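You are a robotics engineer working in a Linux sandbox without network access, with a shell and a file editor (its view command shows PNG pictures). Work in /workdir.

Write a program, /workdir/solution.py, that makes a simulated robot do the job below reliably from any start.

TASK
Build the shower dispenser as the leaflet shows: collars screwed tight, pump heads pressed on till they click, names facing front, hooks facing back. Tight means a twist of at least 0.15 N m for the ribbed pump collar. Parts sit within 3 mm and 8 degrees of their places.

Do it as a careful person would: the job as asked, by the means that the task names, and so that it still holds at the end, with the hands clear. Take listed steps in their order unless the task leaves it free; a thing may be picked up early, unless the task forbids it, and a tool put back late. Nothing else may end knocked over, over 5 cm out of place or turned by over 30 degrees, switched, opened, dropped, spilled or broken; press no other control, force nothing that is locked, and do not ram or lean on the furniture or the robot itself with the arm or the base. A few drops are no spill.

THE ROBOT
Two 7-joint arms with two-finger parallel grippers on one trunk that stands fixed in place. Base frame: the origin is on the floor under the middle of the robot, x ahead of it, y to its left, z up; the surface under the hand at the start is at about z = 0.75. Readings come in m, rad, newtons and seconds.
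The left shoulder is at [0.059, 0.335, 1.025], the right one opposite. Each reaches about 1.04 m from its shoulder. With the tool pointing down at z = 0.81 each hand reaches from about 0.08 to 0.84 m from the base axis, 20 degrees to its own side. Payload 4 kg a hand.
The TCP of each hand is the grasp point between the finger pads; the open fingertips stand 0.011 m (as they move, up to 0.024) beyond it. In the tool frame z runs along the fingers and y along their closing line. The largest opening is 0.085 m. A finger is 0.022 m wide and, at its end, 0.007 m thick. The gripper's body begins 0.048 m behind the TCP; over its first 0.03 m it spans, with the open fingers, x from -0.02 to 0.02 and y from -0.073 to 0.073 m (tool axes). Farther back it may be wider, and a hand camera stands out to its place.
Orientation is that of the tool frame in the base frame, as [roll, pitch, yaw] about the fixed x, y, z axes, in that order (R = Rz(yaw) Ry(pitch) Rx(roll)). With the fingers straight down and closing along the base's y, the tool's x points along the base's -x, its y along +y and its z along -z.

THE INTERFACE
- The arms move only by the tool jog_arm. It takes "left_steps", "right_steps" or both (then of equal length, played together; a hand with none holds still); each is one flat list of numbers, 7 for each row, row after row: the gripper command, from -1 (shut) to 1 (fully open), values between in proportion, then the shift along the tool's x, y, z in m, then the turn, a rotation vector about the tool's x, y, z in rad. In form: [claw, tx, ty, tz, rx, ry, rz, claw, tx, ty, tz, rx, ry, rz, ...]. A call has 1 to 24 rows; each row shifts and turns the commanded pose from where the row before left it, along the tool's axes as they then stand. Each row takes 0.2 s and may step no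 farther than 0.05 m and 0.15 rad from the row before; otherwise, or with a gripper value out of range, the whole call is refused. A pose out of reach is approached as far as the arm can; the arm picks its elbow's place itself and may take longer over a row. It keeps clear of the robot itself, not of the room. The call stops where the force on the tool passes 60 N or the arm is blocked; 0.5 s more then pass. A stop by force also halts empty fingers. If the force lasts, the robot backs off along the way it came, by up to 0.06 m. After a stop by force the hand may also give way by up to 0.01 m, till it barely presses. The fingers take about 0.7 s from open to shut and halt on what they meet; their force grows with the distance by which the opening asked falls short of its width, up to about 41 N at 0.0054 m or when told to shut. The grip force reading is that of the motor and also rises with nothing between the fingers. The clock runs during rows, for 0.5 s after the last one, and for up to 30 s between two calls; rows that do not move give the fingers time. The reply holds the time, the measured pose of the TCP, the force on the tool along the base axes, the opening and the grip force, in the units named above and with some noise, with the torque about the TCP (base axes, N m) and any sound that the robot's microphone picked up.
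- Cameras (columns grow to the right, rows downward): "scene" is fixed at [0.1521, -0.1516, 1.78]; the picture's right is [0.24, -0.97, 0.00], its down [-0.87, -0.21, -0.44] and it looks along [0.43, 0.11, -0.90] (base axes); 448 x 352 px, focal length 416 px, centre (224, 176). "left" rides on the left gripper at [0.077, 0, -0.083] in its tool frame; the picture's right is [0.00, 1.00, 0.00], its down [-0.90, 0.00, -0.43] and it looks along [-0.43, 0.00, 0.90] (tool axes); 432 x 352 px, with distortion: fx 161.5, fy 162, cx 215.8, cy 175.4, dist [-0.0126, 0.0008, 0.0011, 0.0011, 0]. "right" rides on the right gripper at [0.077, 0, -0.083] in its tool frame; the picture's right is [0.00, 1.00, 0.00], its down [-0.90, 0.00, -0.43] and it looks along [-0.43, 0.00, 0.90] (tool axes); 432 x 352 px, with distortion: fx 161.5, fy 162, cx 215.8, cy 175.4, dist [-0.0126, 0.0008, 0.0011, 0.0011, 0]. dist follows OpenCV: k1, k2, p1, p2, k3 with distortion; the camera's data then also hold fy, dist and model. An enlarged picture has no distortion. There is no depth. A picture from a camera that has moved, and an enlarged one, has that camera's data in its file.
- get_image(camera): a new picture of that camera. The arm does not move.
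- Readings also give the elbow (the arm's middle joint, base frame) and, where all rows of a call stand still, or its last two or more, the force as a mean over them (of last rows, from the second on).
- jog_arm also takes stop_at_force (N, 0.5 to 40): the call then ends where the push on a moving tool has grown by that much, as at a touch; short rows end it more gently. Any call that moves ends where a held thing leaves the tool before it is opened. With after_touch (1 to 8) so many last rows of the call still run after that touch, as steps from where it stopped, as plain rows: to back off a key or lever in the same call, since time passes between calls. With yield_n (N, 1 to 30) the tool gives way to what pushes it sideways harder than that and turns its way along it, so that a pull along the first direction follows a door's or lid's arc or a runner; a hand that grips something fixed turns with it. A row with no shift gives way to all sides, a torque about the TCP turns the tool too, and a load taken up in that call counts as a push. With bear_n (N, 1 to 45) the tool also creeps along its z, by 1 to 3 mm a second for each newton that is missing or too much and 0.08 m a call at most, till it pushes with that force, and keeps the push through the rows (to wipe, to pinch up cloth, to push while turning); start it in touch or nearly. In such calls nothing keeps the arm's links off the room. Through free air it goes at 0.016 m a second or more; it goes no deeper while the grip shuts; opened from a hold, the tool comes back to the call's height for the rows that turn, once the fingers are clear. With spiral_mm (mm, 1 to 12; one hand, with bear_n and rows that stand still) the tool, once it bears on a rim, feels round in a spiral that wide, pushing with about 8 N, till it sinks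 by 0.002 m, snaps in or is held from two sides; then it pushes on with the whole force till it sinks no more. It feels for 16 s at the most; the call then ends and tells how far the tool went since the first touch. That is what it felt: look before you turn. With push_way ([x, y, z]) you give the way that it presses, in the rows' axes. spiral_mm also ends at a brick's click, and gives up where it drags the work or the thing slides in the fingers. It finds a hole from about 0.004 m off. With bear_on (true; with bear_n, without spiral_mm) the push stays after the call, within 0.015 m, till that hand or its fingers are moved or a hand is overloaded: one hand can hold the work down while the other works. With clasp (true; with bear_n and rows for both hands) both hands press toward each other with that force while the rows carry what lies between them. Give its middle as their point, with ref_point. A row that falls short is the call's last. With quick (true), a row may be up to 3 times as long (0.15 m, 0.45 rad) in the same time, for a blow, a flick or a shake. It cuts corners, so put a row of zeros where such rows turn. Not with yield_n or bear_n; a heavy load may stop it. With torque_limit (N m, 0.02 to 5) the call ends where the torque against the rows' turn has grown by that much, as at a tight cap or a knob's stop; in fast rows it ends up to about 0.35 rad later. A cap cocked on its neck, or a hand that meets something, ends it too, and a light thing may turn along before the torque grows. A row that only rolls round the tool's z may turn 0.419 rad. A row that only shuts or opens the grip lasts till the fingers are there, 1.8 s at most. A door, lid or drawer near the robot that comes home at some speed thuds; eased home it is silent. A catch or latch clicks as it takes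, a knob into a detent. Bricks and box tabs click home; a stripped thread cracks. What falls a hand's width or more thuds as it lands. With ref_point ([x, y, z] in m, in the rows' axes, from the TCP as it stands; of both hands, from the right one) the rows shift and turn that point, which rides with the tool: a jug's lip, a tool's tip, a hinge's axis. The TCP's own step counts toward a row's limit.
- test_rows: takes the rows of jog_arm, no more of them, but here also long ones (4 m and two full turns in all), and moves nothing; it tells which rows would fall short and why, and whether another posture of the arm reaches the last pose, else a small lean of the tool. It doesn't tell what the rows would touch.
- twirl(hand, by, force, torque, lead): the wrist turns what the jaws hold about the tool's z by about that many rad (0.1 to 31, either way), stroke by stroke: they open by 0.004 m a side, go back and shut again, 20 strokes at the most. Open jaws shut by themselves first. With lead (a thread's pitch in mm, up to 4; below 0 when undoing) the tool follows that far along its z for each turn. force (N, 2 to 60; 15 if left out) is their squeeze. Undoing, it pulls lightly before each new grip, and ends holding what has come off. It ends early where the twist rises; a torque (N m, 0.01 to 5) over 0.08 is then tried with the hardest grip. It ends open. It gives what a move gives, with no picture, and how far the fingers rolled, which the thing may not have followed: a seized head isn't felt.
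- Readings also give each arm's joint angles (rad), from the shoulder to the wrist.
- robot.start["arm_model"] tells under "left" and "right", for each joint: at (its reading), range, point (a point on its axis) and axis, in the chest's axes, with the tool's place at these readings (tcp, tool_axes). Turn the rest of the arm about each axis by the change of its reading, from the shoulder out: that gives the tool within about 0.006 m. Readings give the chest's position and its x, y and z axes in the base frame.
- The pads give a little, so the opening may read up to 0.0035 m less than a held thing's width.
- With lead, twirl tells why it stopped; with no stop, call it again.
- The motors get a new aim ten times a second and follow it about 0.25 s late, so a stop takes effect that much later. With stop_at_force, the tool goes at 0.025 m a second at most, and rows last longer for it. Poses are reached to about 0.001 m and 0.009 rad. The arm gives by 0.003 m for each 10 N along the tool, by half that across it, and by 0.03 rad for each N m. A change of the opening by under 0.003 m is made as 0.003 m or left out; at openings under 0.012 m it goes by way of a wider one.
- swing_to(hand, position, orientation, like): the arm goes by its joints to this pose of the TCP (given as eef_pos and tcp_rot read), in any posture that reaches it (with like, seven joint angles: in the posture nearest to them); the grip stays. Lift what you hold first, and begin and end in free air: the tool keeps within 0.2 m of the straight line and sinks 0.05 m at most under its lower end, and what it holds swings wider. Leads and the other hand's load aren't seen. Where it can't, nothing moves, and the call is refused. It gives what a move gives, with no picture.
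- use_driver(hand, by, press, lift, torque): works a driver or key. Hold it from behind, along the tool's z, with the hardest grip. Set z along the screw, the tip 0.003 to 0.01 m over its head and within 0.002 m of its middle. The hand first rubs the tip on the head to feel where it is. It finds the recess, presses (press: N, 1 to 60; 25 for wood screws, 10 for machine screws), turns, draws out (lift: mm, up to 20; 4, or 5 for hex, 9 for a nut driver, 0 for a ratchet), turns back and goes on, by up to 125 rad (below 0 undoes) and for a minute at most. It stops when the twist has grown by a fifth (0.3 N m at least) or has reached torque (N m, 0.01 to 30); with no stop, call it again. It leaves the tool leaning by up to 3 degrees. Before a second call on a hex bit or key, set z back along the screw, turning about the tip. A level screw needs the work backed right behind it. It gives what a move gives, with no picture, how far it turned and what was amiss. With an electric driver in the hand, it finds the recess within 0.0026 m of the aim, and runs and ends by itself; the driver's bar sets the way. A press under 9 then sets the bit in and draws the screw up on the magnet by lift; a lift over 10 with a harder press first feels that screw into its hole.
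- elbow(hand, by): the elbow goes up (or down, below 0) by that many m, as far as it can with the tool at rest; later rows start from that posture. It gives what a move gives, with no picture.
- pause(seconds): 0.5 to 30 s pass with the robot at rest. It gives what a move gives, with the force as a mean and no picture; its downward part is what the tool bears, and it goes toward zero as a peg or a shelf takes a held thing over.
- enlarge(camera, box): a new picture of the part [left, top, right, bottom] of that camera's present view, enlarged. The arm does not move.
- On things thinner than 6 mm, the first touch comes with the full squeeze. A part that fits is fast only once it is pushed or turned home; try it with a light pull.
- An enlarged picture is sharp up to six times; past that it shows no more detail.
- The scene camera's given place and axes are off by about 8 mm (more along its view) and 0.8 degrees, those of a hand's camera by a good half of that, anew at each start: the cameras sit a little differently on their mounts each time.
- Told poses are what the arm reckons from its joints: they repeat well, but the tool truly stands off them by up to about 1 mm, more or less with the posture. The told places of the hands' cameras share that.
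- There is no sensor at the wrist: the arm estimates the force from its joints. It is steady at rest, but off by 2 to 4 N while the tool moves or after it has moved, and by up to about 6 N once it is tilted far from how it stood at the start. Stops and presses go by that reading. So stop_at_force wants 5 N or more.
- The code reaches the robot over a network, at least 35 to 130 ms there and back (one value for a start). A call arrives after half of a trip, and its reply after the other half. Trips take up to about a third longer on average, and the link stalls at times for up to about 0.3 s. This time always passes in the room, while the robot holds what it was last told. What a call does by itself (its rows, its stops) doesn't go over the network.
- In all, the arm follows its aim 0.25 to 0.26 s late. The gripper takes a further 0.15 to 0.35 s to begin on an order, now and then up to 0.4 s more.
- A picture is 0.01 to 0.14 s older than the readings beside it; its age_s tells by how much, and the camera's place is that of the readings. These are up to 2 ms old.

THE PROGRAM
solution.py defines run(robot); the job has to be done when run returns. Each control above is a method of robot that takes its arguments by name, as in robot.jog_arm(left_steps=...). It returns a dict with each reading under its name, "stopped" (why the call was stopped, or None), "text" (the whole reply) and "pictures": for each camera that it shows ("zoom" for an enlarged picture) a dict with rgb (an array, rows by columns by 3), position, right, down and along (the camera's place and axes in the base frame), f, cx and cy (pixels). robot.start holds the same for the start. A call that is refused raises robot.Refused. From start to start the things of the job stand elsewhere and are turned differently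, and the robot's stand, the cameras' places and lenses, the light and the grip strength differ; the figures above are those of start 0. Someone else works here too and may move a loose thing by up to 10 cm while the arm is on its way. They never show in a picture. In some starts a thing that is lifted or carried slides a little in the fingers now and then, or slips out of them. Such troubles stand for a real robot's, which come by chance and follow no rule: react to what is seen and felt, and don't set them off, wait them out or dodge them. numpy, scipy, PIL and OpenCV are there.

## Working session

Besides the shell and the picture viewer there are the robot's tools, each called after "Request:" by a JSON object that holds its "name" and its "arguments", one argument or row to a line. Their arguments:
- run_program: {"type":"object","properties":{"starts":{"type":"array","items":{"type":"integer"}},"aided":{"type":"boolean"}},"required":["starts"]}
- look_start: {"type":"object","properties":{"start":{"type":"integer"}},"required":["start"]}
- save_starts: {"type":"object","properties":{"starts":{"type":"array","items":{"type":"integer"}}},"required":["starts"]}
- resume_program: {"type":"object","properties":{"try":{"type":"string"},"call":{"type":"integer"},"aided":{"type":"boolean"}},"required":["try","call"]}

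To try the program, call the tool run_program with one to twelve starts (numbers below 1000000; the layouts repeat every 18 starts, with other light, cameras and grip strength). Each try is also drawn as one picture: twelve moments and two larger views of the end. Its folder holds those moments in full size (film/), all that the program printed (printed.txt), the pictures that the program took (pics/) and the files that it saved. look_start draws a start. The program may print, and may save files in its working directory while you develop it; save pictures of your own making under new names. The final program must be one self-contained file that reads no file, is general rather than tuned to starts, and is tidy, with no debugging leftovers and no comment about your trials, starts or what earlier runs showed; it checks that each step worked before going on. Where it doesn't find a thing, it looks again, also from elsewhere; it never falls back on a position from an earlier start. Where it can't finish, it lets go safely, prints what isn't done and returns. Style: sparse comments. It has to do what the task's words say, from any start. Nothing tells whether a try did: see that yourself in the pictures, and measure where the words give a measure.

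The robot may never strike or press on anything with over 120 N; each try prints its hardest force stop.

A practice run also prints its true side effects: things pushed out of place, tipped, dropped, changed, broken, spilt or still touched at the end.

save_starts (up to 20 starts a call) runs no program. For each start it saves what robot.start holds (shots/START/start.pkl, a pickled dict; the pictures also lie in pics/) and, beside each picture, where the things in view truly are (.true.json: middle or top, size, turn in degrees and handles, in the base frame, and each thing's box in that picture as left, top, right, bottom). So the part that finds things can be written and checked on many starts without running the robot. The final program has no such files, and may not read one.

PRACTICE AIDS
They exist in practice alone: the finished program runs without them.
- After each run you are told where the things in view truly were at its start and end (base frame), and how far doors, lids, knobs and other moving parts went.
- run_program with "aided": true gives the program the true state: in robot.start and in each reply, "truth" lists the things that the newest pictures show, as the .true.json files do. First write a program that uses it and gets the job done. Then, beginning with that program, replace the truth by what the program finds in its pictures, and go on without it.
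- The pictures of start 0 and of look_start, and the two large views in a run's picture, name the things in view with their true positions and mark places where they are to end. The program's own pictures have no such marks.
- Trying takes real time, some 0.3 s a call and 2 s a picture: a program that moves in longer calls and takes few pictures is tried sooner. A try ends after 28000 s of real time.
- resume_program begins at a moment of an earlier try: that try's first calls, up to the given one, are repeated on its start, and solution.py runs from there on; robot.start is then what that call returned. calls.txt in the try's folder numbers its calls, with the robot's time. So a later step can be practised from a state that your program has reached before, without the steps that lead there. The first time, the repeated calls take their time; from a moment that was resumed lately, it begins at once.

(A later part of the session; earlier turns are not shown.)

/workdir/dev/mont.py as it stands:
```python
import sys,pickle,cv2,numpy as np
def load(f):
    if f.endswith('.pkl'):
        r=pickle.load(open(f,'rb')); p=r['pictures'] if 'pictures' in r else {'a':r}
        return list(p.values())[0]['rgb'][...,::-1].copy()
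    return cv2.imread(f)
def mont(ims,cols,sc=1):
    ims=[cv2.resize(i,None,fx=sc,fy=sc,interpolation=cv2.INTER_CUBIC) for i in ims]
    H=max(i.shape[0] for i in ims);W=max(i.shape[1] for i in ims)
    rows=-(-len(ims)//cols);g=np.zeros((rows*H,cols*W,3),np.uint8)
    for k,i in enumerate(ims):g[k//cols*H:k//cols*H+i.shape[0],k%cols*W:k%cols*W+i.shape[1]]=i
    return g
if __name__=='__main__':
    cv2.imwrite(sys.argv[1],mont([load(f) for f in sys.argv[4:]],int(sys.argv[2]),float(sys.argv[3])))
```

Request:
{"name": "run_program", "arguments": {
  "starts": [108,111,116,120,123,125],
  "aided": true
}}

```text
start 108: the program ran to its end; ended at 2301 s after 1126 calls; force stops 0; side effects: disp pump0 on the floor; disp head0 on the floor; picture: runs/022_start108/film.png
truly, at the start (base frame, m): orange dispenser bottle middle [0.606, 0.144, 0.803], turned -131.0 degrees; neck seal middle [0.535, 0.215, 0.775], turned -90.0 degrees; dispenser pump middle [0.44, -0.315, 0.814], turned -90.0 degrees; orange name plate middle [0.455, 0.055, 0.78], turned -90.0 degrees; green dispenser bottle middle [0.594, 0.059, 0.803], turned 144.0 degrees; neck seal middle [0.535, 0.135, 0.775], turned -90.0 degrees; dispenser pump middle [0.44, -0.395, 0.814], turned -90.0 degrees; green name plate middle [0.455, 0.215, 0.78], turned -90.0 degrees; blue dispenser bottle middle [0.689, 0.312, 0.8], turned -139.0 degrees; neck seal middle [0.535, 0.055, 0.775], turned -90.0 degrees; dispenser pump middle [0.44, -0.475, 0.814], turned -90.0 degrees; blue name plate middle [0.455, 0.135, 0.78], turned -90.0 degrees; hanging hook middle [0.679, -0.355, 0.814], turned -90.0 degrees; hanging hook middle [0.679, -0.435, 0.814], turned -90.0 degrees; ribbed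 pump collar middle [0.59, -0.315, 0.769], turned -90.0 degrees; pump head middle [0.507, -0.315, 0.77], turned -90.0 degrees
truly, at the end (base frame, m): orange dispenser bottle middle [0.542, -0.057, 0.811], turned -88.0 degrees; neck seal middle [0.619, -0.057, 0.765], turned -90.0 degrees; dispenser pump middle [0.31, -0.29, 0.009], turned 86.0 degrees; orange name plate middle [0.494, -0.057, 0.784], turned -88.0 degrees; green dispenser bottle middle [0.544, -0.125, 0.811], turned -179.0 degrees; neck seal middle [0.543, -0.124, 0.852], turned -90.0 degrees; green name plate middle [0.497, -0.126, 0.784], turned -88.0 degrees; blue dispenser bottle middle [0.546, -0.192, 0.811], turned -178.0 degrees; neck seal middle [0.545, -0.193, 0.852], turned -103.0 degrees; dispenser pump middle [0.546, -0.193, 0.837], turned -75.0 degrees; blue name plate middle [0.499, -0.193, 0.784], turned -88.0 degrees; hanging hook middle [0.638, -0.274, 0.774], turned 123.0 degrees; hanging hook middle [0.577, -0.236, 0.821], turned -88.0 degrees; ribbed pump collar middle [0.544, -0.125, 0.853], turned 74.0 degrees; pump head middle [-0.033, -0.658, 0.01], turned -163.0 degrees; ribbed pump collar middle [0.546, -0.192, 0.853], turned 72.0 degrees
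DROP green name plate [504.2 20.5 811.4|0.0 -0.4 -0.1]
Looking again, as the green name plate has slipped out.
  fitted after 38 calls
DROP neck seal [591.8 -57.5 872.0|-0.0 -0.0 -0.5]
Looking again, as the neck seal has slipped out.
Looking again, as the neck seal isn't gripped.
Looking again, as the neck seal isn't gripped.
Looking again, as the neck seal isn't gripped.
Looking again, as the neck seal isn't gripped.
Looking again, as no neck seal is found.
Looking again, as the neck seal isn't where it was.
Looking again, as the neck seal isn't where it was.
Looking again, as the neck seal isn't where it was.
  FAILED neck seal 1 a neck seal can't be fitted
DROP pump [490.7 -220.2 863.5|0.1 0.5 0.1]
Looking again, as the pump has slipped out.
  fitted after 40 calls
DROP pump head [523.2 -183.4 908.4|-0.1 0.1 1.5]
Looking again, as the pump head has slipped out.
  fitted after 39 calls
DROP hook [647.0 -258.1 799.7|-0.2 3.4 0.6]
Looking again, as the hook has slipped out.
Looking again, as the hook can't be got at.
Looking again, as the hook isn't where it was.
Looking again, as the hook isn't where it was.
Looking again, as the hook isn't where it was.
Looking again, as the hook isn't where it was.
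Looking again, as the hook isn't where it was.
Looking again, as the hook isn't where it was.
Looking again, as the hook isn't where it was.
  FAILED hook 1 a hook can't be fitted
real 5469 cpu 1773

start 111: the program ran to its end; ended at 2447 s after 1368 calls; force stops 0; side effects: none; picture: runs/022_start111/film.png
truly, at the start (base frame, m): orange dispenser bottle middle [0.664, 0.327, 0.803], turned -131.0 degrees; neck seal middle [0.535, 0.365, 0.775], turned -90.0 degrees; dispenser pump middle [0.44, -0.165, 0.814], turned -90.0 degrees; orange name plate middle [0.455, 0.205, 0.78], turned -90.0 degrees; green dispenser bottle middle [0.4, 0.21, 0.803], turned 144.0 degrees; neck seal middle [0.535, 0.285, 0.775], turned -90.0 degrees; dispenser pump middle [0.44, -0.245, 0.814], turned -90.0 degrees; green name plate middle [0.455, 0.365, 0.78], turned -90.0 degrees; blue dispenser bottle middle [0.63, 0.441, 0.803], turned -85.0 degrees; neck seal middle [0.535, 0.205, 0.775], turned -90.0 degrees; dispenser pump middle [0.44, -0.325, 0.814], turned -90.0 degrees; blue name plate middle [0.455, 0.285, 0.78], turned -90.0 degrees; hanging hook middle [0.679, -0.205, 0.814], turned -90.0 degrees; hanging hook middle [0.679, -0.285, 0.814], turned -90.0 degrees; ribbed pump collar middle [0.59, -0.165, 0.769], turned -90.0 degrees; pump head middle [0.507, -0.165, 0.77], turned -90.0 degrees
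truly, at the end (base frame, m): orange dispenser bottle middle [0.543, 0.094, 0.811], turned -90.0 degrees; neck seal middle [0.542, 0.025, 0.852], turned -90.0 degrees; dispenser pump middle [0.543, 0.026, 0.837], turned -90.0 degrees; orange name plate middle [0.472, 0.147, 0.762], turned -135.0 degrees; green dispenser bottle middle [0.542, 0.025, 0.811], turned 0.0 degrees; neck seal middle [0.615, 0.026, 0.765], turned -74.0 degrees; dispenser pump middle [0.459, -0.135, 0.769], turned 163.0 degrees; green name plate middle [0.501, 0.163, 0.778], turned -84.0 degrees; blue dispenser bottle middle [0.543, -0.043, 0.811], turned -90.0 degrees; neck seal middle [0.543, -0.042, 0.852], turned -79.0 degrees; dispenser pump middle [0.543, -0.042, 0.837], turned -89.0 degrees; blue name plate middle [0.496, -0.042, 0.784], turned -90.0 degrees; hanging hook middle [0.573, 0.139, 0.821], turned -90.0 degrees; hanging hook middle [0.573, -0.087, 0.821], turned -90.0 degrees; ribbed pump collar middle [0.542, 0.025, 0.853], turned 75.0 degrees; pump head middle [0.53, 0.03, 0.896], turned -109.0 degrees
Looking again, as the green name plate has slipped out.
Looking again, as the left arm can't reach its place.
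Looking again, as the left arm can't reach its place.
Looking again, as the left arm can't reach its place.
Looking again, as the left arm can't reach its place.
Looking again, as the left arm can't reach its place.
Looking again, as the left arm can't reach its place.
Looking again, as the left arm can't reach its place.
Looking again, as the left arm can't reach its place.
  FAILED name plate 0 a name plate can't be fitted
DROP orange name plate [503.4 138.5 811.1|0.2 -0.1 -0.1]
Looking again, as the orange name plate has slipped out.
Looking again, as the left arm can't reach its place.
Looking again, as the left arm can't reach its place.
Looking again, as the left arm can't reach its place.
Looking again, as the left arm can't reach its place.
Looking again, as the left arm can't reach its place.
Looking again, as the left arm can't reach its place.
Looking again, as the left arm can't reach its place.
Looking again, as the left arm can't reach its place.
  FAILED name plate 1 a name plate can't be fitted
DROP neck seal [582.8 26.1 872.5|0.0 -0.1 0.1]
Looking again, as the neck seal has slipped out.
Looking again, as the neck seal isn't gripped.
Looking again, as the neck seal isn't gripped.
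Looking again, as the neck seal isn't gripped.
Looking again, as the neck seal isn't gripped.
  fitted after 217 calls
Looking again, as the neck seal isn't where it was.
Looking again, as no neck seal is found.
Looking again, as the neck seal can't be got at.
Looking again, as the neck seal can't be got at.
Looking again, as the neck seal can't be got at.
Looking again, as the neck seal can't be got at.
Looking again, as the neck seal can't be got at.
Looking again, as the neck seal can't be got at.
Looking again, as the neck seal isn't where it was.
  FAILED neck seal 1 a neck seal can't be fitted
DROP pump [480.7 -164.0 850.8|-0.1 0.4 0.0]
Looking again, as the pump has slipped out.
  fitted after 43 calls
Looking again, as the pump head doesn't go in.
  FAILED pump head 0 there is no room to put the pump head down
Looking again, as the hook has slipped out.
DROP hook [650.4 -163.9 800.5|-0.4 1.3 -0.2]
Looking again, as the hook has slipped out.
  fitted after 100 calls
real 3430 cpu 488

start 116: the program ran to its end; ended at 2860 s after 1366 calls; force stops 0; side effects: none; picture: runs/022_start116/film.png
truly, at the start (base frame, m): orange dispenser bottle middle [0.587, 0.16, 0.803], turned -81.0 degrees; neck seal middle [0.535, 0.215, 0.775], turned -90.0 degrees; dispenser pump middle [0.44, -0.315, 0.814], turned -90.0 degrees; orange name plate middle [0.455, 0.055, 0.78], turned -90.0 degrees; green dispenser bottle middle [0.65, 0.055, 0.803], turned -90.0 degrees; neck seal middle [0.535, 0.135, 0.775], turned -90.0 degrees; dispenser pump middle [0.44, -0.395, 0.814], turned -90.0 degrees; green name plate middle [0.455, 0.215, 0.78], turned -90.0 degrees; blue dispenser bottle middle [0.676, 0.359, 0.773], turned -173.0 degrees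; neck seal middle [0.535, 0.055, 0.775], turned -90.0 degrees; dispenser pump middle [0.44, -0.475, 0.814], turned -90.0 degrees; blue name plate middle [0.455, 0.135, 0.78], turned -90.0 degrees; hanging hook middle [0.679, -0.355, 0.814], turned -90.0 degrees; hanging hook middle [0.68, -0.435, 0.814], turned -90.0 degrees; ribbed pump collar middle [0.59, -0.315, 0.769], turned -90.0 degrees; pump head middle [0.507, -0.315, 0.77], turned -90.0 degrees
truly, at the end (base frame, m): orange dispenser bottle middle [0.544, -0.056, 0.811], turned -90.0 degrees; neck seal middle [0.543, -0.125, 0.852], turned -72.0 degrees; dispenser pump middle [0.544, -0.125, 0.837], turned -92.0 degrees; orange name plate middle [0.498, -0.057, 0.784], turned -90.0 degrees; green dispenser bottle middle [0.544, -0.125, 0.811], turned -90.0 degrees; neck seal middle [0.639, 0.053, 0.765], turned -90.0 degrees; dispenser pump middle [0.543, -0.192, 0.837], turned -98.0 degrees; green name plate middle [0.497, -0.124, 0.784], turned -90.0 degrees; blue dispenser bottle middle [0.544, -0.193, 0.811], turned 89.0 degrees; neck seal middle [0.543, -0.192, 0.852], turned -115.0 degrees; dispenser pump middle [0.441, -0.475, 0.814], turned -90.0 degrees; blue name plate middle [0.498, -0.192, 0.784], turned -90.0 degrees; hanging hook middle [0.656, -0.128, 0.765], turned -100.0 degrees; hanging hook middle [0.574, -0.237, 0.821], turned -90.0 degrees; ribbed pump collar middle [0.629, -0.233, 0.769], turned -94.0 degrees; pump head middle [0.531, -0.124, 0.891], turned -90.0 degrees
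DROP blue name plate [503.0 113.5 797.5|0.1 -0.8 0.2]
Looking again, as the blue name plate has slipped out.
solution.py:1632: UserWarning: Gimbal lock detected. Setting third angle to zero since it is not possible to uniquely determine all angles.
  if isinstance(x, (list, tuple)): return '(' + ' '.join(_f(v) for v in x[:5]) + ')'
solution.py:1668: UserWarning: Gimbal lock detected. Setting third angle to zero since it is not possible to uniquely determine all angles.
  if before: _say('*' + name, *map(_f, a), 't=%.0f' % self.link.readings.get('clock', 0))
  fitted after 82 calls
DROP neck seal [641.6 3.4 788.2|0.2 0.1 0.0]
Looking again, as the neck seal has slipped out.
Looking again, as the neck seal isn't gripped.
Looking again, as the neck seal isn't gripped.
Looking again, as the neck seal isn't gripped.
Looking again, as the neck seal isn't gripped.
Looking again, as the neck seal isn't where it was.
Looking again, as the neck seal isn't where it was.
  fitted after 282 calls
Looking again, as no neck seal is found.
Looking again, as no neck seal is found.
Looking again, as the neck seal can't be got at.
Looking again, as the neck seal can't be got at.
Looking again, as the neck seal can't be got at.
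Looking again, as the neck seal can't be got at.
Looking again, as the neck seal can't be got at.
Looking again, as the neck seal can't be got at.
Looking again, as the neck seal can't be got at.
  FAILED neck seal 1 a neck seal can't be fitted
DROP collar [621.7 -194.2 834.7|0.1 0.4 -0.1]
Looking again, as the collar has slipped out.
  fitted after 69 calls
Looking again, as the pump head has slipped out.
DROP hook [652.2 -61.2 798.2|-0.2 0.6 -0.1]
Looking again, as the hook has slipped out.
Looking again, as the hook isn't where it was.
Looking again, as the hook isn't where it was.
Looking again, as the hook isn't where it was.
Looking again, as the hook isn't where it was.
Looking again, as the hook isn't where it was.
Looking again, as the hook isn't where it was.
Looking again, as the hook isn't where it was.
Looking again, as the hook isn't where it was.
  FAILED hook 1 a hook can't be fitted
real 6172 cpu 1868

start 120: the program ran to its end; ended at 3068 s after 1532 calls; force stops 0; side effects: none; picture: runs/022_start120/film.png
truly, at the start (base frame, m): orange dispenser bottle middle [0.685, 0.483, 0.803], turned -59.0 degrees; neck seal middle [0.535, 0.415, 0.775], turned -90.0 degrees; dispenser pump middle [0.44, -0.115, 0.814], turned -90.0 degrees; orange name plate middle [0.455, 0.255, 0.78], turned -90.0 degrees; green dispenser bottle middle [0.65, 0.255, 0.803], turned -90.0 degrees; neck seal middle [0.535, 0.335, 0.775], turned -90.0 degrees; dispenser pump middle [0.44, -0.195, 0.814], turned -90.0 degrees; green name plate middle [0.455, 0.415, 0.78], turned -90.0 degrees; blue dispenser bottle middle [0.404, 0.46, 0.803], turned -43.0 degrees; neck seal middle [0.535, 0.255, 0.775], turned -90.0 degrees; dispenser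 pump middle [0.44, -0.275, 0.814], turned -90.0 degrees; blue name plate middle [0.455, 0.335, 0.78], turned -90.0 degrees; hanging hook middle [0.679, -0.155, 0.814], turned -90.0 degrees; hanging hook middle [0.679, -0.235, 0.814], turned -90.0 degrees; ribbed pump collar middle [0.59, -0.115, 0.769], turned -90.0 degrees; pump head middle [0.507, -0.115, 0.77], turned -90.0 degrees
truly, at the end (base frame, m): orange dispenser bottle middle [0.544, 0.144, 0.811], turned -90.0 degrees; neck seal middle [0.543, 0.076, 0.852], turned -94.0 degrees; dispenser pump middle [0.598, 0.026, 0.785], turned -96.0 degrees; orange name plate middle [0.497, 0.144, 0.784], turned -90.0 degrees; green dispenser bottle middle [0.543, 0.076, 0.811], turned -90.0 degrees; neck seal middle [0.634, 0.074, 0.765], turned -90.0 degrees; dispenser pump middle [0.544, 0.076, 0.837], turned -95.0 degrees; green name plate middle [0.497, 0.076, 0.784], turned -90.0 degrees; blue dispenser bottle middle [0.543, 0.008, 0.811], turned 0.0 degrees; neck seal middle [0.543, 0.008, 0.852], turned -92.0 degrees; dispenser pump middle [0.544, 0.009, 0.837], turned -95.0 degrees; blue name plate middle [0.502, 0.228, 0.78], turned -168.0 degrees; hanging hook middle [0.574, 0.19, 0.821], turned -90.0 degrees; hanging hook middle [0.711, -0.246, 0.778], turned 139.0 degrees; ribbed pump collar middle [0.543, 0.076, 0.853], turned 76.0 degrees; pump head middle [0.531, 0.076, 0.891], turned -90.0 degrees
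DROP blue name plate [501.8 146.8 810.8|-0.1 -0.2 0.1]
Looking again, as the blue name plate has slipped out.
Looking again, as the left arm can't reach its place.
Looking again, as the left arm can't reach its place.
Looking again, as the left arm can't reach its place.
Looking again, as the left arm can't reach its place.
Looking again, as the left arm can't reach its place.
Looking again, as the left arm can't reach its place.
Looking again, as the left arm can't reach its place.
Looking again, as the left arm can't reach its place.
  FAILED name plate -1 a name plate can't be fitted
DROP neck seal [625.0 74.7 839.6|0.0 0.1 0.1]
Looking again, as the neck seal has slipped out.
Looking again, as the neck seal isn't gripped.
Looking again, as the neck seal isn't gripped.
Looking again, as the neck seal isn't gripped.
Looking again, as the neck seal isn't gripped.
  fitted after 182 calls
Looking again, as the neck seal isn't where it was.
Looking again, as no neck seal is found.
Looking again, as the neck seal isn't where it was.
Looking again, as the neck seal isn't where it was.
Looking again, as the neck seal isn't where it was.
Looking again, as the neck seal isn't where it was.
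Looking again, as the neck seal can't be got at.
Looking again, as the neck seal isn't where it was.
Looking again, as the neck seal can't be got at.
  FAILED neck seal 1 a neck seal can't be fitted
DROP pump [540.5 74.0 875.3|-0.2 0.1 -0.1]
Looking again, as the pump isn't in its seat.
  fitted after 47 calls
DROP collar [566.6 -95.1 855.1|-0.1 -0.1 0.0]
Looking again, as the collar has slipped out.
  fitted after 73 calls
DROP hook [585.2 -238.3 800.1|-0.2 3.5 -0.1]
Looking again, as the hook has slipped out.
Looking again, as the hook isn't where it was.
Looking again, as the hook isn't where it was.
Looking again, as the hook isn't where it was.
Looking again, as the hook isn't where it was.
Looking again, as the hook isn't where it was.
Looking again, as the hook isn't where it was.
Looking again, as the hook isn't where it was.
Looking again, as the hook isn't where it was.
  FAILED hook -1 a hook can't be fitted
real 6566 cpu 2078

start 123: the program ran to its end; ended at 3407 s after 1572 calls; force stops 0; side effects: disp pump0 on the floor; picture: runs/022_start123/film.png
truly, at the start (base frame, m): orange dispenser bottle middle [0.703, 0.278, 0.803], turned 58.0 degrees; neck seal middle [0.535, 0.315, 0.775], turned -90.0 degrees; dispenser pump middle [0.44, -0.215, 0.814], turned -90.0 degrees; orange name plate middle [0.455, 0.155, 0.78], turned -90.0 degrees; green dispenser bottle middle [0.65, 0.155, 0.803], turned -90.0 degrees; neck seal middle [0.535, 0.235, 0.775], turned -90.0 degrees; dispenser pump middle [0.44, -0.295, 0.814], turned -90.0 degrees; green name plate middle [0.455, 0.315, 0.78], turned -90.0 degrees; blue dispenser bottle middle [0.607, 0.353, 0.803], turned 139.0 degrees; neck seal middle [0.535, 0.155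, 0.775], turned -90.0 degrees; dispenser pump middle [0.44, -0.375, 0.814], turned -90.0 degrees; blue name plate middle [0.455, 0.235, 0.78], turned -90.0 degrees; hanging hook middle [0.679, -0.255, 0.814], turned -90.0 degrees; ribbed pump collar middle [0.59, -0.215, 0.769], turned -90.0 degrees; pump head middle [0.507, -0.215, 0.77], turned -90.0 degrees; ribbed pump collar middle [0.59, -0.295, 0.769], turned -90.0 degrees
truly, at the end (base frame, m): orange dispenser bottle middle [0.543, 0.044, 0.811], turned 90.0 degrees; neck seal middle [0.543, -0.024, 0.852], turned -106.0 degrees; dispenser pump middle [0.252, -0.2, 0.009], turned 68.0 degrees; orange name plate middle [0.497, 0.044, 0.784], turned -90.0 degrees; green dispenser bottle middle [0.543, -0.024, 0.811], turned -90.0 degrees; neck seal middle [0.543, -0.092, 0.852], turned -91.0 degrees; dispenser pump middle [0.543, -0.023, 0.837], turned -88.0 degrees; green name plate middle [0.497, -0.024, 0.784], turned -90.0 degrees; blue dispenser bottle middle [0.543, -0.092, 0.811], turned -180.0 degrees; neck seal middle [0.641, 0.05, 0.765], turned -90.0 degrees; dispenser pump middle [0.543, -0.091, 0.837], turned -92.0 degrees; blue name plate middle [0.468, -0.057, 0.762], turned 0.0 degrees; hanging hook middle [0.573, 0.089, 0.821], turned -90.0 degrees; hanging hook middle [0.598, -0.326, 0.774], turned 98.0 degrees; ribbed pump collar middle [0.619, -0.042, 0.769], turned -89.0 degrees; pump head middle [0.59, -0.196, 0.77], turned -75.0 degrees
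ll angles.
  if isinstance(x, (list, tuple)): return '(' + ' '.join(_f(v) for v in x[:5]) + ')'
DROP blue name plate [500.5 -71.5 810.8|0.2 -0.1 0.1]
Looking again, as the blue name plate has slipped out.
Looking again, as no name plate is found.
Looking again, as the blue name plate can't be got at.
Looking again, as no name plate is found.
Looking again, as no name plate is found.
Looking again, as no name plate is found.
Looking again, as no name plate is found.
Looking again, as no name plate is found.
Looking again, as no name plate is found.
  FAILED name plate -1 a name plate can't be fitted
DROP green bottle [589.6 -25.7 848.6|0.2 -0.2 0.1]
Looking again, as the green bottle has slipped out.
  fitted after 38 calls
DROP neck seal [639.6 55.2 800.7|0.2 0.2 0.9]
Looking again, as the neck seal has slipped out.
Looking again, as the neck seal isn't gripped.
Looking again, as the neck seal isn't gripped.
Looking again, as the neck seal isn't gripped.
Looking again, as the neck seal isn't gripped.
  fitted after 181 calls
Looking again, as the neck seal isn't where it was.
Looking again, as the neck seal isn't where it was.
Looking again, as the neck seal isn't where it was.
Looking again, as the neck seal can't be got at.
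Looking again, as the neck seal isn't where it was.
Looking again, as no neck seal is found.
Looking again, as the neck seal isn't where it was.
Looking again, as the neck seal isn't where it was.
Looking again, as the neck seal can't be got at.
Looking again, as the neck seal can't be got at.
Looking again, as the neck seal can't be got at.
  FAILED neck seal 1 a neck seal can't be fitted
DROP pump [495.3 -110.2 874.2|-0.3 0.2 -0.1]
Looking again, as the pump has slipped out.
  fitted after 41 calls
DROP collar [618.8 -26.2 849.7|-0.1 0.6 0.5]
Looking again, as the collar has slipped out.
  fitted after 68 calls
DROP pump head [520.5 -182.4 867.0|-0.0 0.1 -0.1]
Looking again, as the pump head has slipped out.
  fitted after 40 calls
DROP hook [543.9 -312.0 799.0|0.4 3.4 0.1]
Looking again, as the hook has slipped out.
Looking again, as the hook can't be got at.
Looking again, as the hook can't be got at.
Looking again, as the hook can't be got at.
Looking again, as the hook isn't where it was.
Looking again, as the hook isn't where it was.
Looking again, as the hook isn't where it was.
Looking again, as the hook can't be got at.
Looking again, as the hook isn't where it was.
  FAILED hook -1 a hook can't be fitted
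real 6669 cpu 2224

start 125: the program ran to its end; ended at 3473 s after 1747 calls; force stops 0; side effects: none; picture: runs/022_start125/film.png
truly, at the start (base frame, m): orange dispenser bottle middle [0.633, 0.337, 0.803], turned -59.0 degrees; neck seal middle [0.535, 0.365, 0.775], turned -90.0 degrees; dispenser pump middle [0.44, -0.165, 0.814], turned -90.0 degrees; orange name plate middle [0.455, 0.205, 0.78], turned -90.0 degrees; green dispenser bottle middle [0.65, 0.205, 0.803], turned -90.0 degrees; neck seal middle [0.535, 0.285, 0.775], turned -90.0 degrees; dispenser pump middle [0.44, -0.245, 0.814], turned -90.0 degrees; green name plate middle [0.455, 0.365, 0.78], turned -90.0 degrees; blue dispenser bottle middle [0.405, 0.265, 0.803], turned -124.0 degrees; neck seal middle [0.535, 0.205, 0.775], turned -90.0 degrees; dispenser pump middle [0.44, -0.325, 0.814], turned -90.0 degrees; blue name plate middle [0.455, 0.285, 0.78], turned -90.0 degrees; hanging hook middle [0.679, -0.205, 0.814], turned -90.0 degrees; hanging hook middle [0.679, -0.285, 0.814], turned -90.0 degrees; ribbed pump collar middle [0.59, -0.165, 0.769], turned -90.0 degrees; pump head middle [0.507, -0.165, 0.77], turned -90.0 degrees
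truly, at the end (base frame, m): orange dispenser bottle middle [0.544, 0.094, 0.811], turned -90.0 degrees; neck seal middle [0.544, 0.026, 0.852], turned -64.0 degrees; dispenser pump middle [0.544, 0.026, 0.837], turned -85.0 degrees; orange name plate middle [0.497, 0.094, 0.784], turned -90.0 degrees; green dispenser bottle middle [0.543, 0.026, 0.811], turned -90.0 degrees; neck seal middle [0.567, 0.292, 0.765], turned -90.0 degrees; dispenser pump middle [0.492, -0.126, 0.769], turned 132.0 degrees; green name plate middle [0.497, 0.026, 0.784], turned -90.0 degrees; blue dispenser bottle middle [0.543, -0.041, 0.811], turned -90.0 degrees; neck seal middle [0.543, -0.042, 0.852], turned -65.0 degrees; dispenser pump middle [0.544, -0.041, 0.837], turned -80.0 degrees; blue name plate middle [0.497, -0.042, 0.784], turned 91.0 degrees; hanging hook middle [0.643, -0.089, 0.765], turned -118.0 degrees; hanging hook middle [0.573, 0.14, 0.821], turned -90.0 degrees; ribbed pump collar middle [0.543, 0.026, 0.853], turned 75.0 degrees; pump head middle [0.531, 0.026, 0.891], turned -90.0 degrees
DROP blue name plate [502.4 -17.9 843.8|0.3 0.2 0.1]
Looking again, as the blue name plate has slipped out.
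Looking again, as the blue name plate doesn't go in.
Looking again, as the blue name plate doesn't go in.
  fitted after 305 calls
DROP neck seal [601.1 286.9 787.5|0.1 0.3 -0.0]
Looking again, as the neck seal has slipped out.
Looking again, as the neck seal isn't gripped.
Looking again, as the neck seal isn't gripped.
Looking again, as the neck seal isn't gripped.
Looking again, as the neck seal isn't gripped.
  fitted after 187 calls
Looking again, as the neck seal isn't where it was.
Looking again, as the neck seal isn't where it was.
Looking again, as the neck seal isn't where it was.
Looking again, as the neck seal isn't where it was.
Looking again, as the neck seal isn't where it was.
Looking again, as the neck seal isn't where it was.
Looking again, as the neck seal can't be got at.
Looking again, as the neck seal isn't where it was.
Looking again, as the neck seal isn't where it was.
  FAILED neck seal 1 a neck seal can't be fitted
DROP pump [502.4 -123.1 851.8|-0.2 0.2 -0.1]
Looking again, as the pump has slipped out.
  fitted after 39 calls
DROP collar [564.1 -131.5 868.5|0.2 -0.3 0.5]
Looking again, as the collar has slipped out.
  fitted after 81 calls
DROP hook [644.9 -33.3 798.3|-0.7 2.1 -0.1]
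Looking again, as the hook has slipped out.
Looking again, as the hook can't be got at.
Looking again, as the hook can't be got at.
Looking again, as the hook isn't where it was.
  fitted after 135 calls
Looking again, as the hook isn't where it was.
Looking again, as the hook isn't where it was.
Looking again, as the hook isn't where it was.
Looking again, as the hook isn't where it was.
Looking again, as the hook isn't where it was.
Looking again, as the hook isn't where it was.
Looking again, as the hook isn't where it was.
Looking again, as the hook can't be got at.
Looking again, as the hook isn't where it was.
  FAILED hook -1 a hook can't be fitted
real 7785 cpu 2794
```

```bash
cd /workdir; cat dev/log.sh dev/show.py dev/lib.py; for r in runs/022_*; do echo == $r; grep -a -E 'DROP|TRUE|LOOSE' $r/log.txt | awk '/DROP/{n=0} {n++; if(n<=3) print}' | sed 's/array//g' | cut -c1-260; done
```

```text
#!/bin/bash
# log.sh RUNDIR from to : compact log
sed -n "${2:-1},${3:-9999}p" /workdir/runs/$1/log.txt | sed -e "s/name plate/plate/g; s/neck seal/seal/g; s/dispenser //g; s/jog_arm //; s/None//g; s/ -> *$//; s/-0\.0\b/0/g; s/\b0\.0\b/0/g; s/\['touch'\]//" | cut -c1-${4:-200}
# show.py RUN cols scale views... (ranges a-b allowed) -> tmp/a.png
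exec(open('/workdir/dev/lib.py').read())
r=Run(sys.argv[1]);ns=[]
for a in sys.argv[4:]:
    p=list(map(int,a.split('-')));ns+=range(p[0],p[-1]+1)
cv2.imwrite('/workdir/tmp/a.png',mont([r.show(n,float(sys.argv[3])) for n in ns],int(sys.argv[2])))
import glob,pickle,sys
sys.path.insert(0,'/workdir/dev')
from mont import mont
for _f in sorted(glob.glob('/workdir/src/*.py')): exec(compile(open(_f).read(),_f,'exec'))
np.set_printoptions(precision=2,suppress=True,linewidth=160)
M1={'right':np.array([.06,.13,3.36,-3.67,-4.6,-6.2])/1e3,'left':np.array([-.79,1.6,-1.34,-4.11,-4.77,-5.03])/1e3}
M1['right'][:3]-=np.array([0,-.43,.903])*0.0017
def oldview(f,h,opening=0.085):
    r=pickle.load(open(f,'rb'));p=r['pictures']['zoom']
    if 'readings' in r:
        d=r['readings'];T=frame(d[h+'_eef_pos'],Rotation.from_euler('xyz',d[h+'_tcp_rot']).as_matrix());opening=d[h+'_opening']
    else:
        A=np.c_[p['right'],p['down'],p['along']]@np.array([[0,1,0],[-.9029,0,-.4298],[-.4298,0,.9029]]);T=frame(p['position']-A@[.077,0,-.083],A)
    return View(p,M1[h],T,opening)
def draw(v,items,sc=1.5,txt='',crop=None):
    im=cv2.resize(v.rgb[...,::-1],None,fx=sc,fy=sc,interpolation=cv2.INTER_CUBIC);im=(255*(im/255.)**0.75).astype(np.uint8)
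    for it in items:
        shape,pose=it[:2];kw=it[2] if len(it)>2 else {}
        P,_=v.edges_of(shape,pose,**kw)
        if len(P):
            uv=(v.project(apply(pose,P))+.5)*sc-.5
            for u in uv:cv2.circle(im,(int(round(u[0])),int(round(u[1]))),1,(255,0,255),-1)
    if crop and len(P):
        c=(uv.min(0)+uv.max(0))/2;im=cv2.getRectSubPix(im,crop,(float(c[0]),float(c[1])))
    cv2.putText(im,txt,(3,14),0,.45,(0,255,255),1)
    return im
def desc(T):
    e=Rotation.from_matrix(T[:3,:3]).as_euler('xyz')/DEG
    return '%.1f %.1f %.1f | %.1f %.1f %.1f'%(*(T[:3,3]*1000),*e)
class Run:
    def __init__(s,d):
        s.d=(glob.glob(f'/workdir/runs/{d}')+glob.glob(f'/workdir/runs/{d}*'))[0];s.log=pickle.load(open(s.d+'/log.pkl','rb'));s.files=sorted(glob.glob(s.d+'/pics/*_zoom.png'),key=lambda f:int(f.split('/')[-1].split('_')[0]))
        s.files=s.files[len(s.files)-len(s.log['views']):]
    def view(s,n):
        r=s.log['views'][n];v=View(dict(r['pic'],rgb=cv2.imread(s.files[n])[...,::-1].copy()),r['mount'].copy(),r['tool'],r['opening']);v.n=n;return v
    def show(s,n,sc=1.0,top=1):
        F=sorted([f for f in s.log['fits'] if n in f['views']],key=lambda f:-f['q'])[:top]
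        return draw(s.view(n),[(globals()[f['shape']],f['pose'],dict(floor=f['floor'])) for f in F if f['shape']],sc,f"{n} "+' '.join('%s %.2f'%(f['shape'],f['q']) for f in F[:1]))
== runs/022_start108
104/40    DROP green name plate row 8 of 19 [504.2 20.5 811.4|0.0 -0.4 -0.1]
114/44  TRUE [('orange name plate', ([455.,  55., 780.]), -90.0, 0), ('green name plate', ([503.,  71., 778.]), -90.0, 0), ('blue name plate', ([ 495., -193.,  784.]), -90.0, 0)]
114/44  LOOSE [('green name plate[505.0 70.7 760.2|-0.0 -0.5 0.1]q0.61', ([504.8,  70.8, 778.3]))]
265/81    DROP neck seal row 18 of 24 [591.8 -57.5 872.0|-0.0 -0.0 -0.5]
275/85  TRUE [('neck seal', ([618., -57., 765.]), -90.0, 0)]
275/85  LOOSE [('neck seal[619.0 -57.4 759.8|-0.0 0.0 -0.0]q0.67', ([619. , -57.4, 764.8]))]
580/212    DROP pump row 4 of 14 [490.7 -220.2 863.5|0.1 0.5 0.1]
590/216  TRUE [('dispenser pump', ([ 310., -290.,    9.]), 86.0, 82), ('dispenser pump', ([ 440., -395.,  814.]), -90.0, 0), ('dispenser pump', ([ 440., -475.,  814.]), -90.0, 0)]
590/216  LOOSE [('pump[441.4 -475.5 762.0|-0.2 0.1 -0.0]q0.60', ([ 441.5, -475.4,  814.1])), ('pump[441.2 -395.0 762.0|0.1 0.3 0.0]q0.58', ([ 441.4, -395.1,  814.1]))]
746/236    DROP pump head row 9 of 16 [523.2 -183.4 908.4|-0.1 0.1 1.5]
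756/240  TRUE [('pump head', ([ -33., -658.,   10.]), -163.0, 180)]
756/240  LOOSE [('pump head[521.3 -395.1 760.6|0.0 0.1 0.6]q0.62', ([ 508.9, -395.3,  770.1])), ('pump head[521.3 -475.2 760.9|-0.0 0.1 0.2]q0.61', ([ 509. , -475.2,  770.4]))]
807/252    DROP hook row 3 of 22 [647.0 -258.1 799.7|-0.2 3.4 0.6]
817/256  TRUE [('hanging hook', ([ 676., -284.,  772.]), 123.0, 90), ('hanging hook', ([ 680., -435.,  814.]), -90.0, 4)]
817/256  LOOSE [('hook[666.2 -434.5 762.0|0.3 3.0 2.1]q0.63', ([ 681. , -434.3,  815.3])), ('hook[626.4 -301.5 767.3|-90.0 -0.0 -56.5]q0.49', ([ 678. , -281.7,  767.3]))]
== runs/022_start111
124/44  TRUE [('orange name plate', ([455., 205., 780.]), -90.0, 0), ('green name plate', ([502., 182., 778.]), -90.0, 0), ('blue name plate', ([495., -42., 784.]), -90.0, 0)]
124/44  LOOSE [('green name plate[503.2 182.9 760.1|-0.1 -0.4 0.2]q0.68', ([503. , 182.9, 778.2]))]
236/52    DROP orange name plate row 3 of 10 [503.4 138.5 811.1|0.2 -0.1 -0.1]
246/56  TRUE [('orange name plate', ([503., 164., 778.]), -90.0, 0), ('green name plate', ([499., 289., 778.]), -89.0, 0), ('blue name plate', ([495., -42., 784.]), -90.0, 0)]
246/56  LOOSE [('orange name plate[504.5 164.8 760.5|0.2 -0.4 -0.5]q0.67', ([504.4, 164.7, 778.6]))]
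434/81    DROP neck seal row 18 of 24 [582.8 26.1 872.5|0.0 -0.1 0.1]
444/85  TRUE [('neck seal', ([535., 365., 775.]), -90.0, 0), ('neck seal', ([614.,  25., 765.]), -70.0, 0)]
444/85  LOOSE [('neck seal[535.4 365.7 769.8|-0.0 0.0 -0.0]q0.74', ([535.4, 365.7, 774.8])), ('neck seal[615.6 25.5 759.6|0.0 0.0 0.0]q0.68', ([615.6,  25.5, 764.6]))]
1005/301    DROP pump row 3 of 15 [480.7 -164.0 850.8|-0.1 0.4 0.0]
1015/305  TRUE [('dispenser pump', ([ 457., -136.,  769.]), 156.0, 82), ('dispenser pump', ([ 440., -325.,  814.]), -90.0, 0)]
1015/305  LOOSE [('pump[440.0 -324.9 762.4|-0.0 0.1 -0.0]q0.72', ([ 440.1, -324.8,  814.5]))]
1296/344    DROP hook row 4 of 21 [650.4 -163.9 800.5|-0.4 1.3 -0.2]
1306/348  TRUE [('hanging hook', ([573., 139., 821.]), -90.0, 3), ('hanging hook', ([ 645., -125.,  767.]), 64.0, 90)]
1306/348  LOOSE [('hook[619.7 -173.8 767.2|90.1 0.1 140.1]q0.59', ([ 645.2, -124.7,  767.2]))]
== runs/022_start116
86/35    DROP blue name plate row 1 of 19 [503.0 113.5 797.5|0.1 -0.8 0.2]
96/39  TRUE [('orange name plate', ([455.,  55., 780.]), -90.0, 0), ('green name plate', ([455., 215., 780.]), -90.0, 0), ('blue name plate', ([496., 137., 762.]), -90.0, 90)]
96/39  LOOSE [('blue name plate[514.4 138.1 762.1|-81.9 -90.0 82.1]q0.76', ([496.3, 138. , 762.1]))]
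313/91    DROP neck seal row 14 of 24 [641.6 3.4 788.2|0.2 0.1 0.0]
323/95  TRUE [('neck seal', ([535., 215., 775.]), -90.0, 0), ('neck seal', ([643.,  48., 765.]), -85.0, 0)]
323/95  LOOSE [('neck seal[535.1 215.8 769.6|-0.1 0.0 -0.0]q0.68', ([535.1, 215.8, 774.6])), ('neck seal[643.5 48.3 759.6|-0.0 -0.0 0.0]q0.72', ([643.5,  48.3, 764.6]))]
831/279    DROP collar row 16 of 19 [621.7 -194.2 834.7|0.1 0.4 -0.1]
841/283  TRUE [('ribbed pump collar', ([ 628., -233.,  769.]), -94.0, 0)]
841/283  LOOSE [('collar[590.6 -394.2 759.8|-0.0 0.0 -0.0]q0.68', ([ 590.6, -394.2,  768.5])), ('collar[590.9 -474.2 760.0|0.0 -0.0 -0.0]q0.63', ([ 590.9, -474.2,  768.8]))]
1017/309    DROP hook row 11 of 24 [652.2 -61.2 798.2|-0.2 0.6 -0.1]
1061/328  TRUE [('hanging hook', ([ 656., -128.,  765.]), -100.0, 74), ('hanging hook', ([ 680., -434.,  814.]), -90.0, 4)]
1061/328  LOOSE [('hook[665.1 -433.4 761.4|0.3 4.0 0.8]q0.61', ([ 680.9, -433.5,  814.4])), ('hook[364.1 -129.0 757.2|87.1 -3.8 -179.9]q0.49', ([352.3, -75.1, 760.8]))]
== runs/022_start120
91/35    DROP blue name plate row 8 of 19 [501.8 146.8 810.8|-0.1 -0.2 0.1]
101/39  TRUE [('orange name plate', ([455., 255., 780.]), -90.0, 0), ('green name plate', ([455., 415., 780.]), -90.0, 0), ('blue name plate', ([501., 227., 780.]), -170.0, 90)]
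101/39  LOOSE [('blue name plate[501.2 228.7 763.7|-0.2 -0.5 1.9]q0.49', ([501. , 228.8, 781.8]))]
404/107    DROP neck seal row 16 of 24 [625.0 74.7 839.6|0.0 0.1 0.1]
414/111  TRUE [('neck seal', ([535., 415., 775.]), -90.0, 0), ('neck seal', ([635.,  74., 765.]), -90.0, 0)]
414/111  LOOSE [('neck seal[534.2 414.6 770.0|-0.0 0.0 -0.0]q0.73', ([534.2, 414.6, 775. ])), ('neck seal[633.9 73.9 760.0|0.0 0.0 0.0]q0.71', ([633.9,  73.9, 765. ]))]
938/326    DROP pump row 9 of 14 [540.5 74.0 875.3|-0.2 0.1 -0.1]
955/330  TRUE [('dispenser pump', ([593.,  25., 786.]), -93.0, 116), ('dispenser pump', ([ 440., -195.,  814.]), -90.0, 0), ('dispenser pump', ([ 440., -275.,  814.]), -90.0, 0)]
955/330  LOOSE [('pump[439.5 -275.8 761.9|0.1 0.4 0.0]q0.73', ([ 439.8, -275.9,  814. ])), ('pump[439.8 -196.0 761.9|-0.1 0.1 -0.0]q0.67', ([ 439.9, -195.9,  814. ]))]
1063/346    DROP collar row 6 of 17 [566.6 -95.1 855.1|-0.1 -0.1 0.0]
1073/350  TRUE []
1073/350  LOOSE [('collar[589.9 -276.0 760.1|-0.0 -0.1 0.0]q0.62', ([ 589.9, -276. ,  768.8]))]
1195/371    DROP hook row 2 of 22 [585.2 -238.3 800.1|-0.2 3.5 -0.1]
1241/390  TRUE [('hanging hook', ([574., 190., 821.]), -90.0, 3), ('hanging hook', ([ 711., -246.,  778.]), 139.0, 114)]
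1241/390  LOOSE [('hook[363.6 -265.6 756.9|-90.0 -0.3 179.9]q0.49', ([ 351.5, -319.6,  757. ]))]
== runs/022_start123
86/35    DROP blue name plate row 13 of 19 [500.5 -71.5 810.8|0.2 -0.1 0.1]
130/54  TRUE [('orange name plate', ([455., 155., 780.]), -90.0, 0), ('green name plate', ([455., 315., 780.]), -90.0, 0), ('blue name plate', ([472., -58., 772.]), 2.0, 89)]
130/54  LOOSE []
479/206    DROP green bottle row 11 of 17 [589.6 -25.7 848.6|0.2 -0.2 0.1]
489/210  TRUE [('orange dispenser bottle', ([703., 278., 803.]), 58.0, 0), ('green dispenser bottle', ([632., -27., 803.]), -90.0, 0), ('blue dispenser bottle', ([542., -93., 811.]), 180.0, 0)]
489/210  LOOSE [('green bottle[631.4 -27.5 760.5|-0.2 -0.3 -0.2]q0.63', ([631.2, -27.3, 804.2]))]
537/222    DROP neck seal row 7 of 23 [639.6 55.2 800.7|0.2 0.2 0.9]
547/226  TRUE [('neck seal', ([535., 315., 775.]), -90.0, 0), ('neck seal', ([535., 235., 775.]), -90.0, 0), ('neck seal', ([640.,  54., 765.]), -101.0, 0)]
547/226  LOOSE [('neck seal[534.2 235.1 769.6|0.1 0.3 0.0]q0.74', ([534.2, 235.1, 774.6])), ('neck seal[534.0 315.1 769.8|-0.0 0.2 -0.0]q0.72', ([534. , 315.1, 774.8])), ('neck seal[639.3 53.6 759.9|0.0 0.0 0.0]q0.77', ([639.4,  53.6, 764.9]))]
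1045/424    DROP pump row 5 of 14 [495.3 -110.2 874.2|-0.3 0.2 -0.1]
1055/428  TRUE [('dispenser pump', ([ 252., -200.,    9.]), 68.0, 82), ('dispenser pump', ([ 440., -295.,  814.]), -90.0, 0), ('dispenser pump', ([ 440., -375.,  814.]), -90.0, 0)]
1055/428  LOOSE [('pump[438.1 -295.5 762.2|-0.2 0.2 -0.0]q0.67', ([ 438.3, -295.3,  814.3])), ('pump[438.3 -375.4 762.0|-0.0 0.3 -0.0]q0.64', ([ 438.6, -375.4,  814.1]))]
1107/440    DROP collar row 10 of 20 [618.8 -26.2 849.7|-0.1 0.6 0.5]
1117/444  TRUE [('ribbed pump collar', ([618., -42., 769.]), -89.0, 0), ('ribbed pump collar', ([ 590., -295.,  769.]), -90.0, 0)]
1117/444  LOOSE [('collar[588.3 -295.3 759.8|-0.0 -0.0 0.0]q0.66', ([ 588.3, -295.3,  768.5])), ('collar[588.5 -375.5 759.9|-0.0 -0.0 0.0]q0.63', ([ 588.5, -375.5,  768.7]))]
1233/454    DROP pump head row 2 of 15 [520.5 -182.4 867.0|-0.0 0.1 -0.1]
1244/458  TRUE [('pump head', ([ 590., -196.,  770.]), -75.0, 180)]
1244/458  LOOSE [('pump head[518.5 -294.9 760.8|0.1 0.1 0.3]q0.65', ([ 506.1, -295. ,  770.4])), ('pump head[518.4 -375.4 760.8|-0.0 0.1 -0.1]q0.58', ([ 506. , -375.3,  770.3]))]
1311/475    DROP hook row 4 of 22 [543.9 -312.0 799.0|0.4 3.4 0.1]
1351/494  TRUE [('hanging hook', ([573.,  89., 821.]), -90.0, 3), ('hanging hook', ([ 598., -326.,  774.]), 98.0, 90)]
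1351/494  LOOSE [('hook[723.3 -119.0 759.1|89.6 10.6 -0.5]q0.45', ([ 734.7, -173.1,  757.2]))]
== runs/022_start125
86/35    DROP blue name plate row 14 of 21 [502.4 -17.9 843.8|0.3 0.2 0.1]
96/39  TRUE [('orange name plate', ([455., 205., 780.]), -90.0, 0), ('green name plate', ([455., 365., 780.]), -90.0, 0), ('blue name plate', ([459., -43., 762.]), 129.0, 90)]
96/39  LOOSE [('blue name plate[445.2 -53.6 762.6|-164.4 90.0 -125.8]q0.74', ([459.4, -42.4, 762.6]))]
511/105    DROP neck seal row 1 of 24 [601.1 286.9 787.5|0.1 0.3 -0.0]
522/109  TRUE [('neck seal', ([535., 365., 775.]), -90.0, 0), ('neck seal', ([567., 287., 765.]), -89.0, 0)]
522/109  LOOSE [('neck seal[535.1 366.3 770.2|-0.0 -0.0 0.0]q0.77', ([535.1, 366.3, 775.2])), ('neck seal[567.2 287.8 760.2|0.0 -0.0 -0.0]q0.77', ([567.2, 287.8, 765.2]))]
1072/332    DROP pump row 5 of 15 [502.4 -123.1 851.8|-0.2 0.2 -0.1]
1082/336  TRUE [('dispenser pump', ([ 492., -128.,  769.]), 146.0, 82), ('dispenser pump', ([ 440., -325.,  814.]), -90.0, 0)]
1082/336  LOOSE [('pump[439.1 -324.6 762.7|-0.1 0.5 -0.0]q0.67', ([ 439.5, -324.5,  814.8]))]
1165/347    DROP collar row 6 of 16 [564.1 -131.5 868.5|0.2 -0.3 0.5]
1177/351  TRUE []
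1177/351  LOOSE [('collar[589.6 -324.6 760.1|-0.0 -0.0 0.0]q0.64', ([ 589.6, -324.6,  768.8]))]
1289/368    DROP hook row 6 of 23 [644.9 -33.3 798.3|-0.7 2.1 -0.1]
1300/372  TRUE [('hanging hook', ([ 662., -102.,  765.]), -117.0, 74), ('hanging hook', ([ 680., -284.,  814.]), -90.0, 4)]
1300/372  LOOSE [('hook[664.4 -284.1 761.9|0.4 3.1 0.6]q0.63', ([ 679.3, -284.3,  815.1])), ('hook[725.2 -111.7 760.8|-88.9 6.9 0.4]q0.49', ([736.9, -57.6, 760.4]))]
```

```bash
cd /workdir; for r in runs/01[6-9]* runs/02[02]*; do s=$(grep -a -E '^(Looking again, as the .* slipped out|DROP)' $r/printed.txt | awk '/^DROP/{d=1;next} {if(!d) print; d=0}' | sed 's/Looking again, as the //; s/ has slipped out.//' | tr '\n' ','); [ -n "$s" ] && echo "$r: $s"; done; echo; grep -an 'DROP neck' runs/022_start125/log.txt; n=$(grep -an 'DROP neck' runs/022_start125/log.txt | cut -d: -f1); dev/log.sh 022_start125 $n $((n+26)) 220
```

```text
runs/017_start38: neck seal,neck seal,neck seal,neck seal,neck seal,neck seal,collar,
runs/017_start39: neck seal,
runs/017_start41: neck seal,neck seal,neck seal,neck seal,
runs/017_start43: neck seal,
runs/017_start44: neck seal,neck seal,neck seal,neck seal,
runs/017_start50: blue bottle,blue bottle,
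runs/019_start41: pump head,
runs/019_start60: green bottle,
runs/020_start111: collar,
runs/022_start111: green name plate,hook,
runs/022_start116: pump head,

295:511/105    DROP neck seal row 1 of 24 [601.1 286.9 787.5|0.1 0.3 -0.0]
511/105    DROP seal row 1 of 24 [601.1 286.9 787.5|0.1 0.3 0]
511/105    !! aim_at the seal has slipped out w38.1 [600.8 286.3 815.4|179.9 -0.2 -179.9]
511/105   !! put the seal has slipped out w38.1 [600.8 286.3 815.4|179.9 -0.2 -179.9]
512/105  *search l seal  [600.8 286.3 815.4] 0.2050 t=779
512/105   *survey l [460.8 146.3] [740.8 426.3] 0.2050 seal t=779
522/109    spot 9.9s (seal[567.2 287.8 760.2|0 0 0]q0.77 seal[538.4 367.2 755.0|1.5 -8.3 1.6]q0.48 seal[547.9 358.8 750.9|0 0 0]q0.43 seal[535.5 286.3 770.3|0 0 0]q0.40 seal[535.6 208.6 770.6|0 0 0]q0.39)
522/109  TRUE [('seal', array([535., 365., 775.]), -90.0, 0), ('seal', array([567., 287., 765.]), -89.0, 0)]
522/109  LOOSE [('seal[535.1 366.3 770.2|0 0 0]q0.77', array([535.1, 366.3, 775.2])), ('seal[567.2 287.8 760.2|0 0 0]q0.77', array([567.2, 287.8, 765.2]))]
522/109  *make_ready l seal[567.2 287.8 760.2|0 0 0]q0.77 t=793
522/109  *pick l seal[567.2 287.8 760.2|0 0 0]q0.77 t=793
525/110   look_closely seal[567.4 287.5 760.6|0 0 0]q0.86
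525/110      true-est seal [-0.4 -0.5 -0.6] yaw -89.0 tilt 0
530/110   !! pick the seal isn't gripped w35.2 [567.6 288.3 811.1|-179.9 0.4 -180.0]
531/110  *search l seal  [567.6 288.3 811.1] 0.2200 t=815
531/110   *survey l [427.6 148.3] [707.6 428.3] 0.2200 seal t=815
540/114    spot 10.3s (seal[567.4 289.0 760.2|0 0 0]q0.75 seal[548.0 359.0 750.6|0 0 0]q0.44 seal[537.6 368.1 755.0|6.4 -0.4 0.1]q0.43 seal[534.9 208.1 770.5|0 0 0]q0.38 seal[534.9 286.3 770.4|0 0 0]q0.36)
540/114  TRUE [('seal', array([535., 365., 775.]), -90.0, 0), ('seal', array([567., 288., 765.]), -90.0, 0)]
540/114  LOOSE [('seal[535.2 366.3 770.1|0 0 0]q0.76', array([535.2, 366.3, 775.1])), ('seal[567.4 289.0 760.2|0 0 0]q0.65', array([567.4, 289. , 765.2]))]
540/114  *make_ready l seal[567.4 289.0 760.2|0 0 0]q0.65 t=827
540/114  *pick l seal[567.4 289.0 760.2|0 0 0]q0.65 t=827
543/115   look_closely seal[567.4 288.5 760.6|0 0 0]q0.87
543/115      true-est seal [-0.4 -0.5 -0.6] yaw -90.0 tilt 0
549/115   !! pick the seal isn't gripped w35.2 [568.1 288.5 810.4|179.9 -0.1 180.0]
550/115  *search l seal  [568.1 288.5 810.4] 0.2350 t=851
550/115   *survey l [428.1 148.5] [708.1 428.5] 0.2350 seal t=851
559/119    spot 11.1s (seal[567.4 290.3 760.3|0 0 0]q0.73 seal[539.2 367.4 756.9|5.8 -8.5 -1.4]q0.47 seal[548.3 359.1 750.7|0 0 0]q0.43 seal[535.0 286.5 770.6|0 0 0]q0.40 seal[534.8 208.7 770.7|0 0 0]q0.37)
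559/119  TRUE [('seal', array([535., 365., 775.]), -90.0, 0), ('seal', array([567., 289., 765.]), -90.0, 0)]
```

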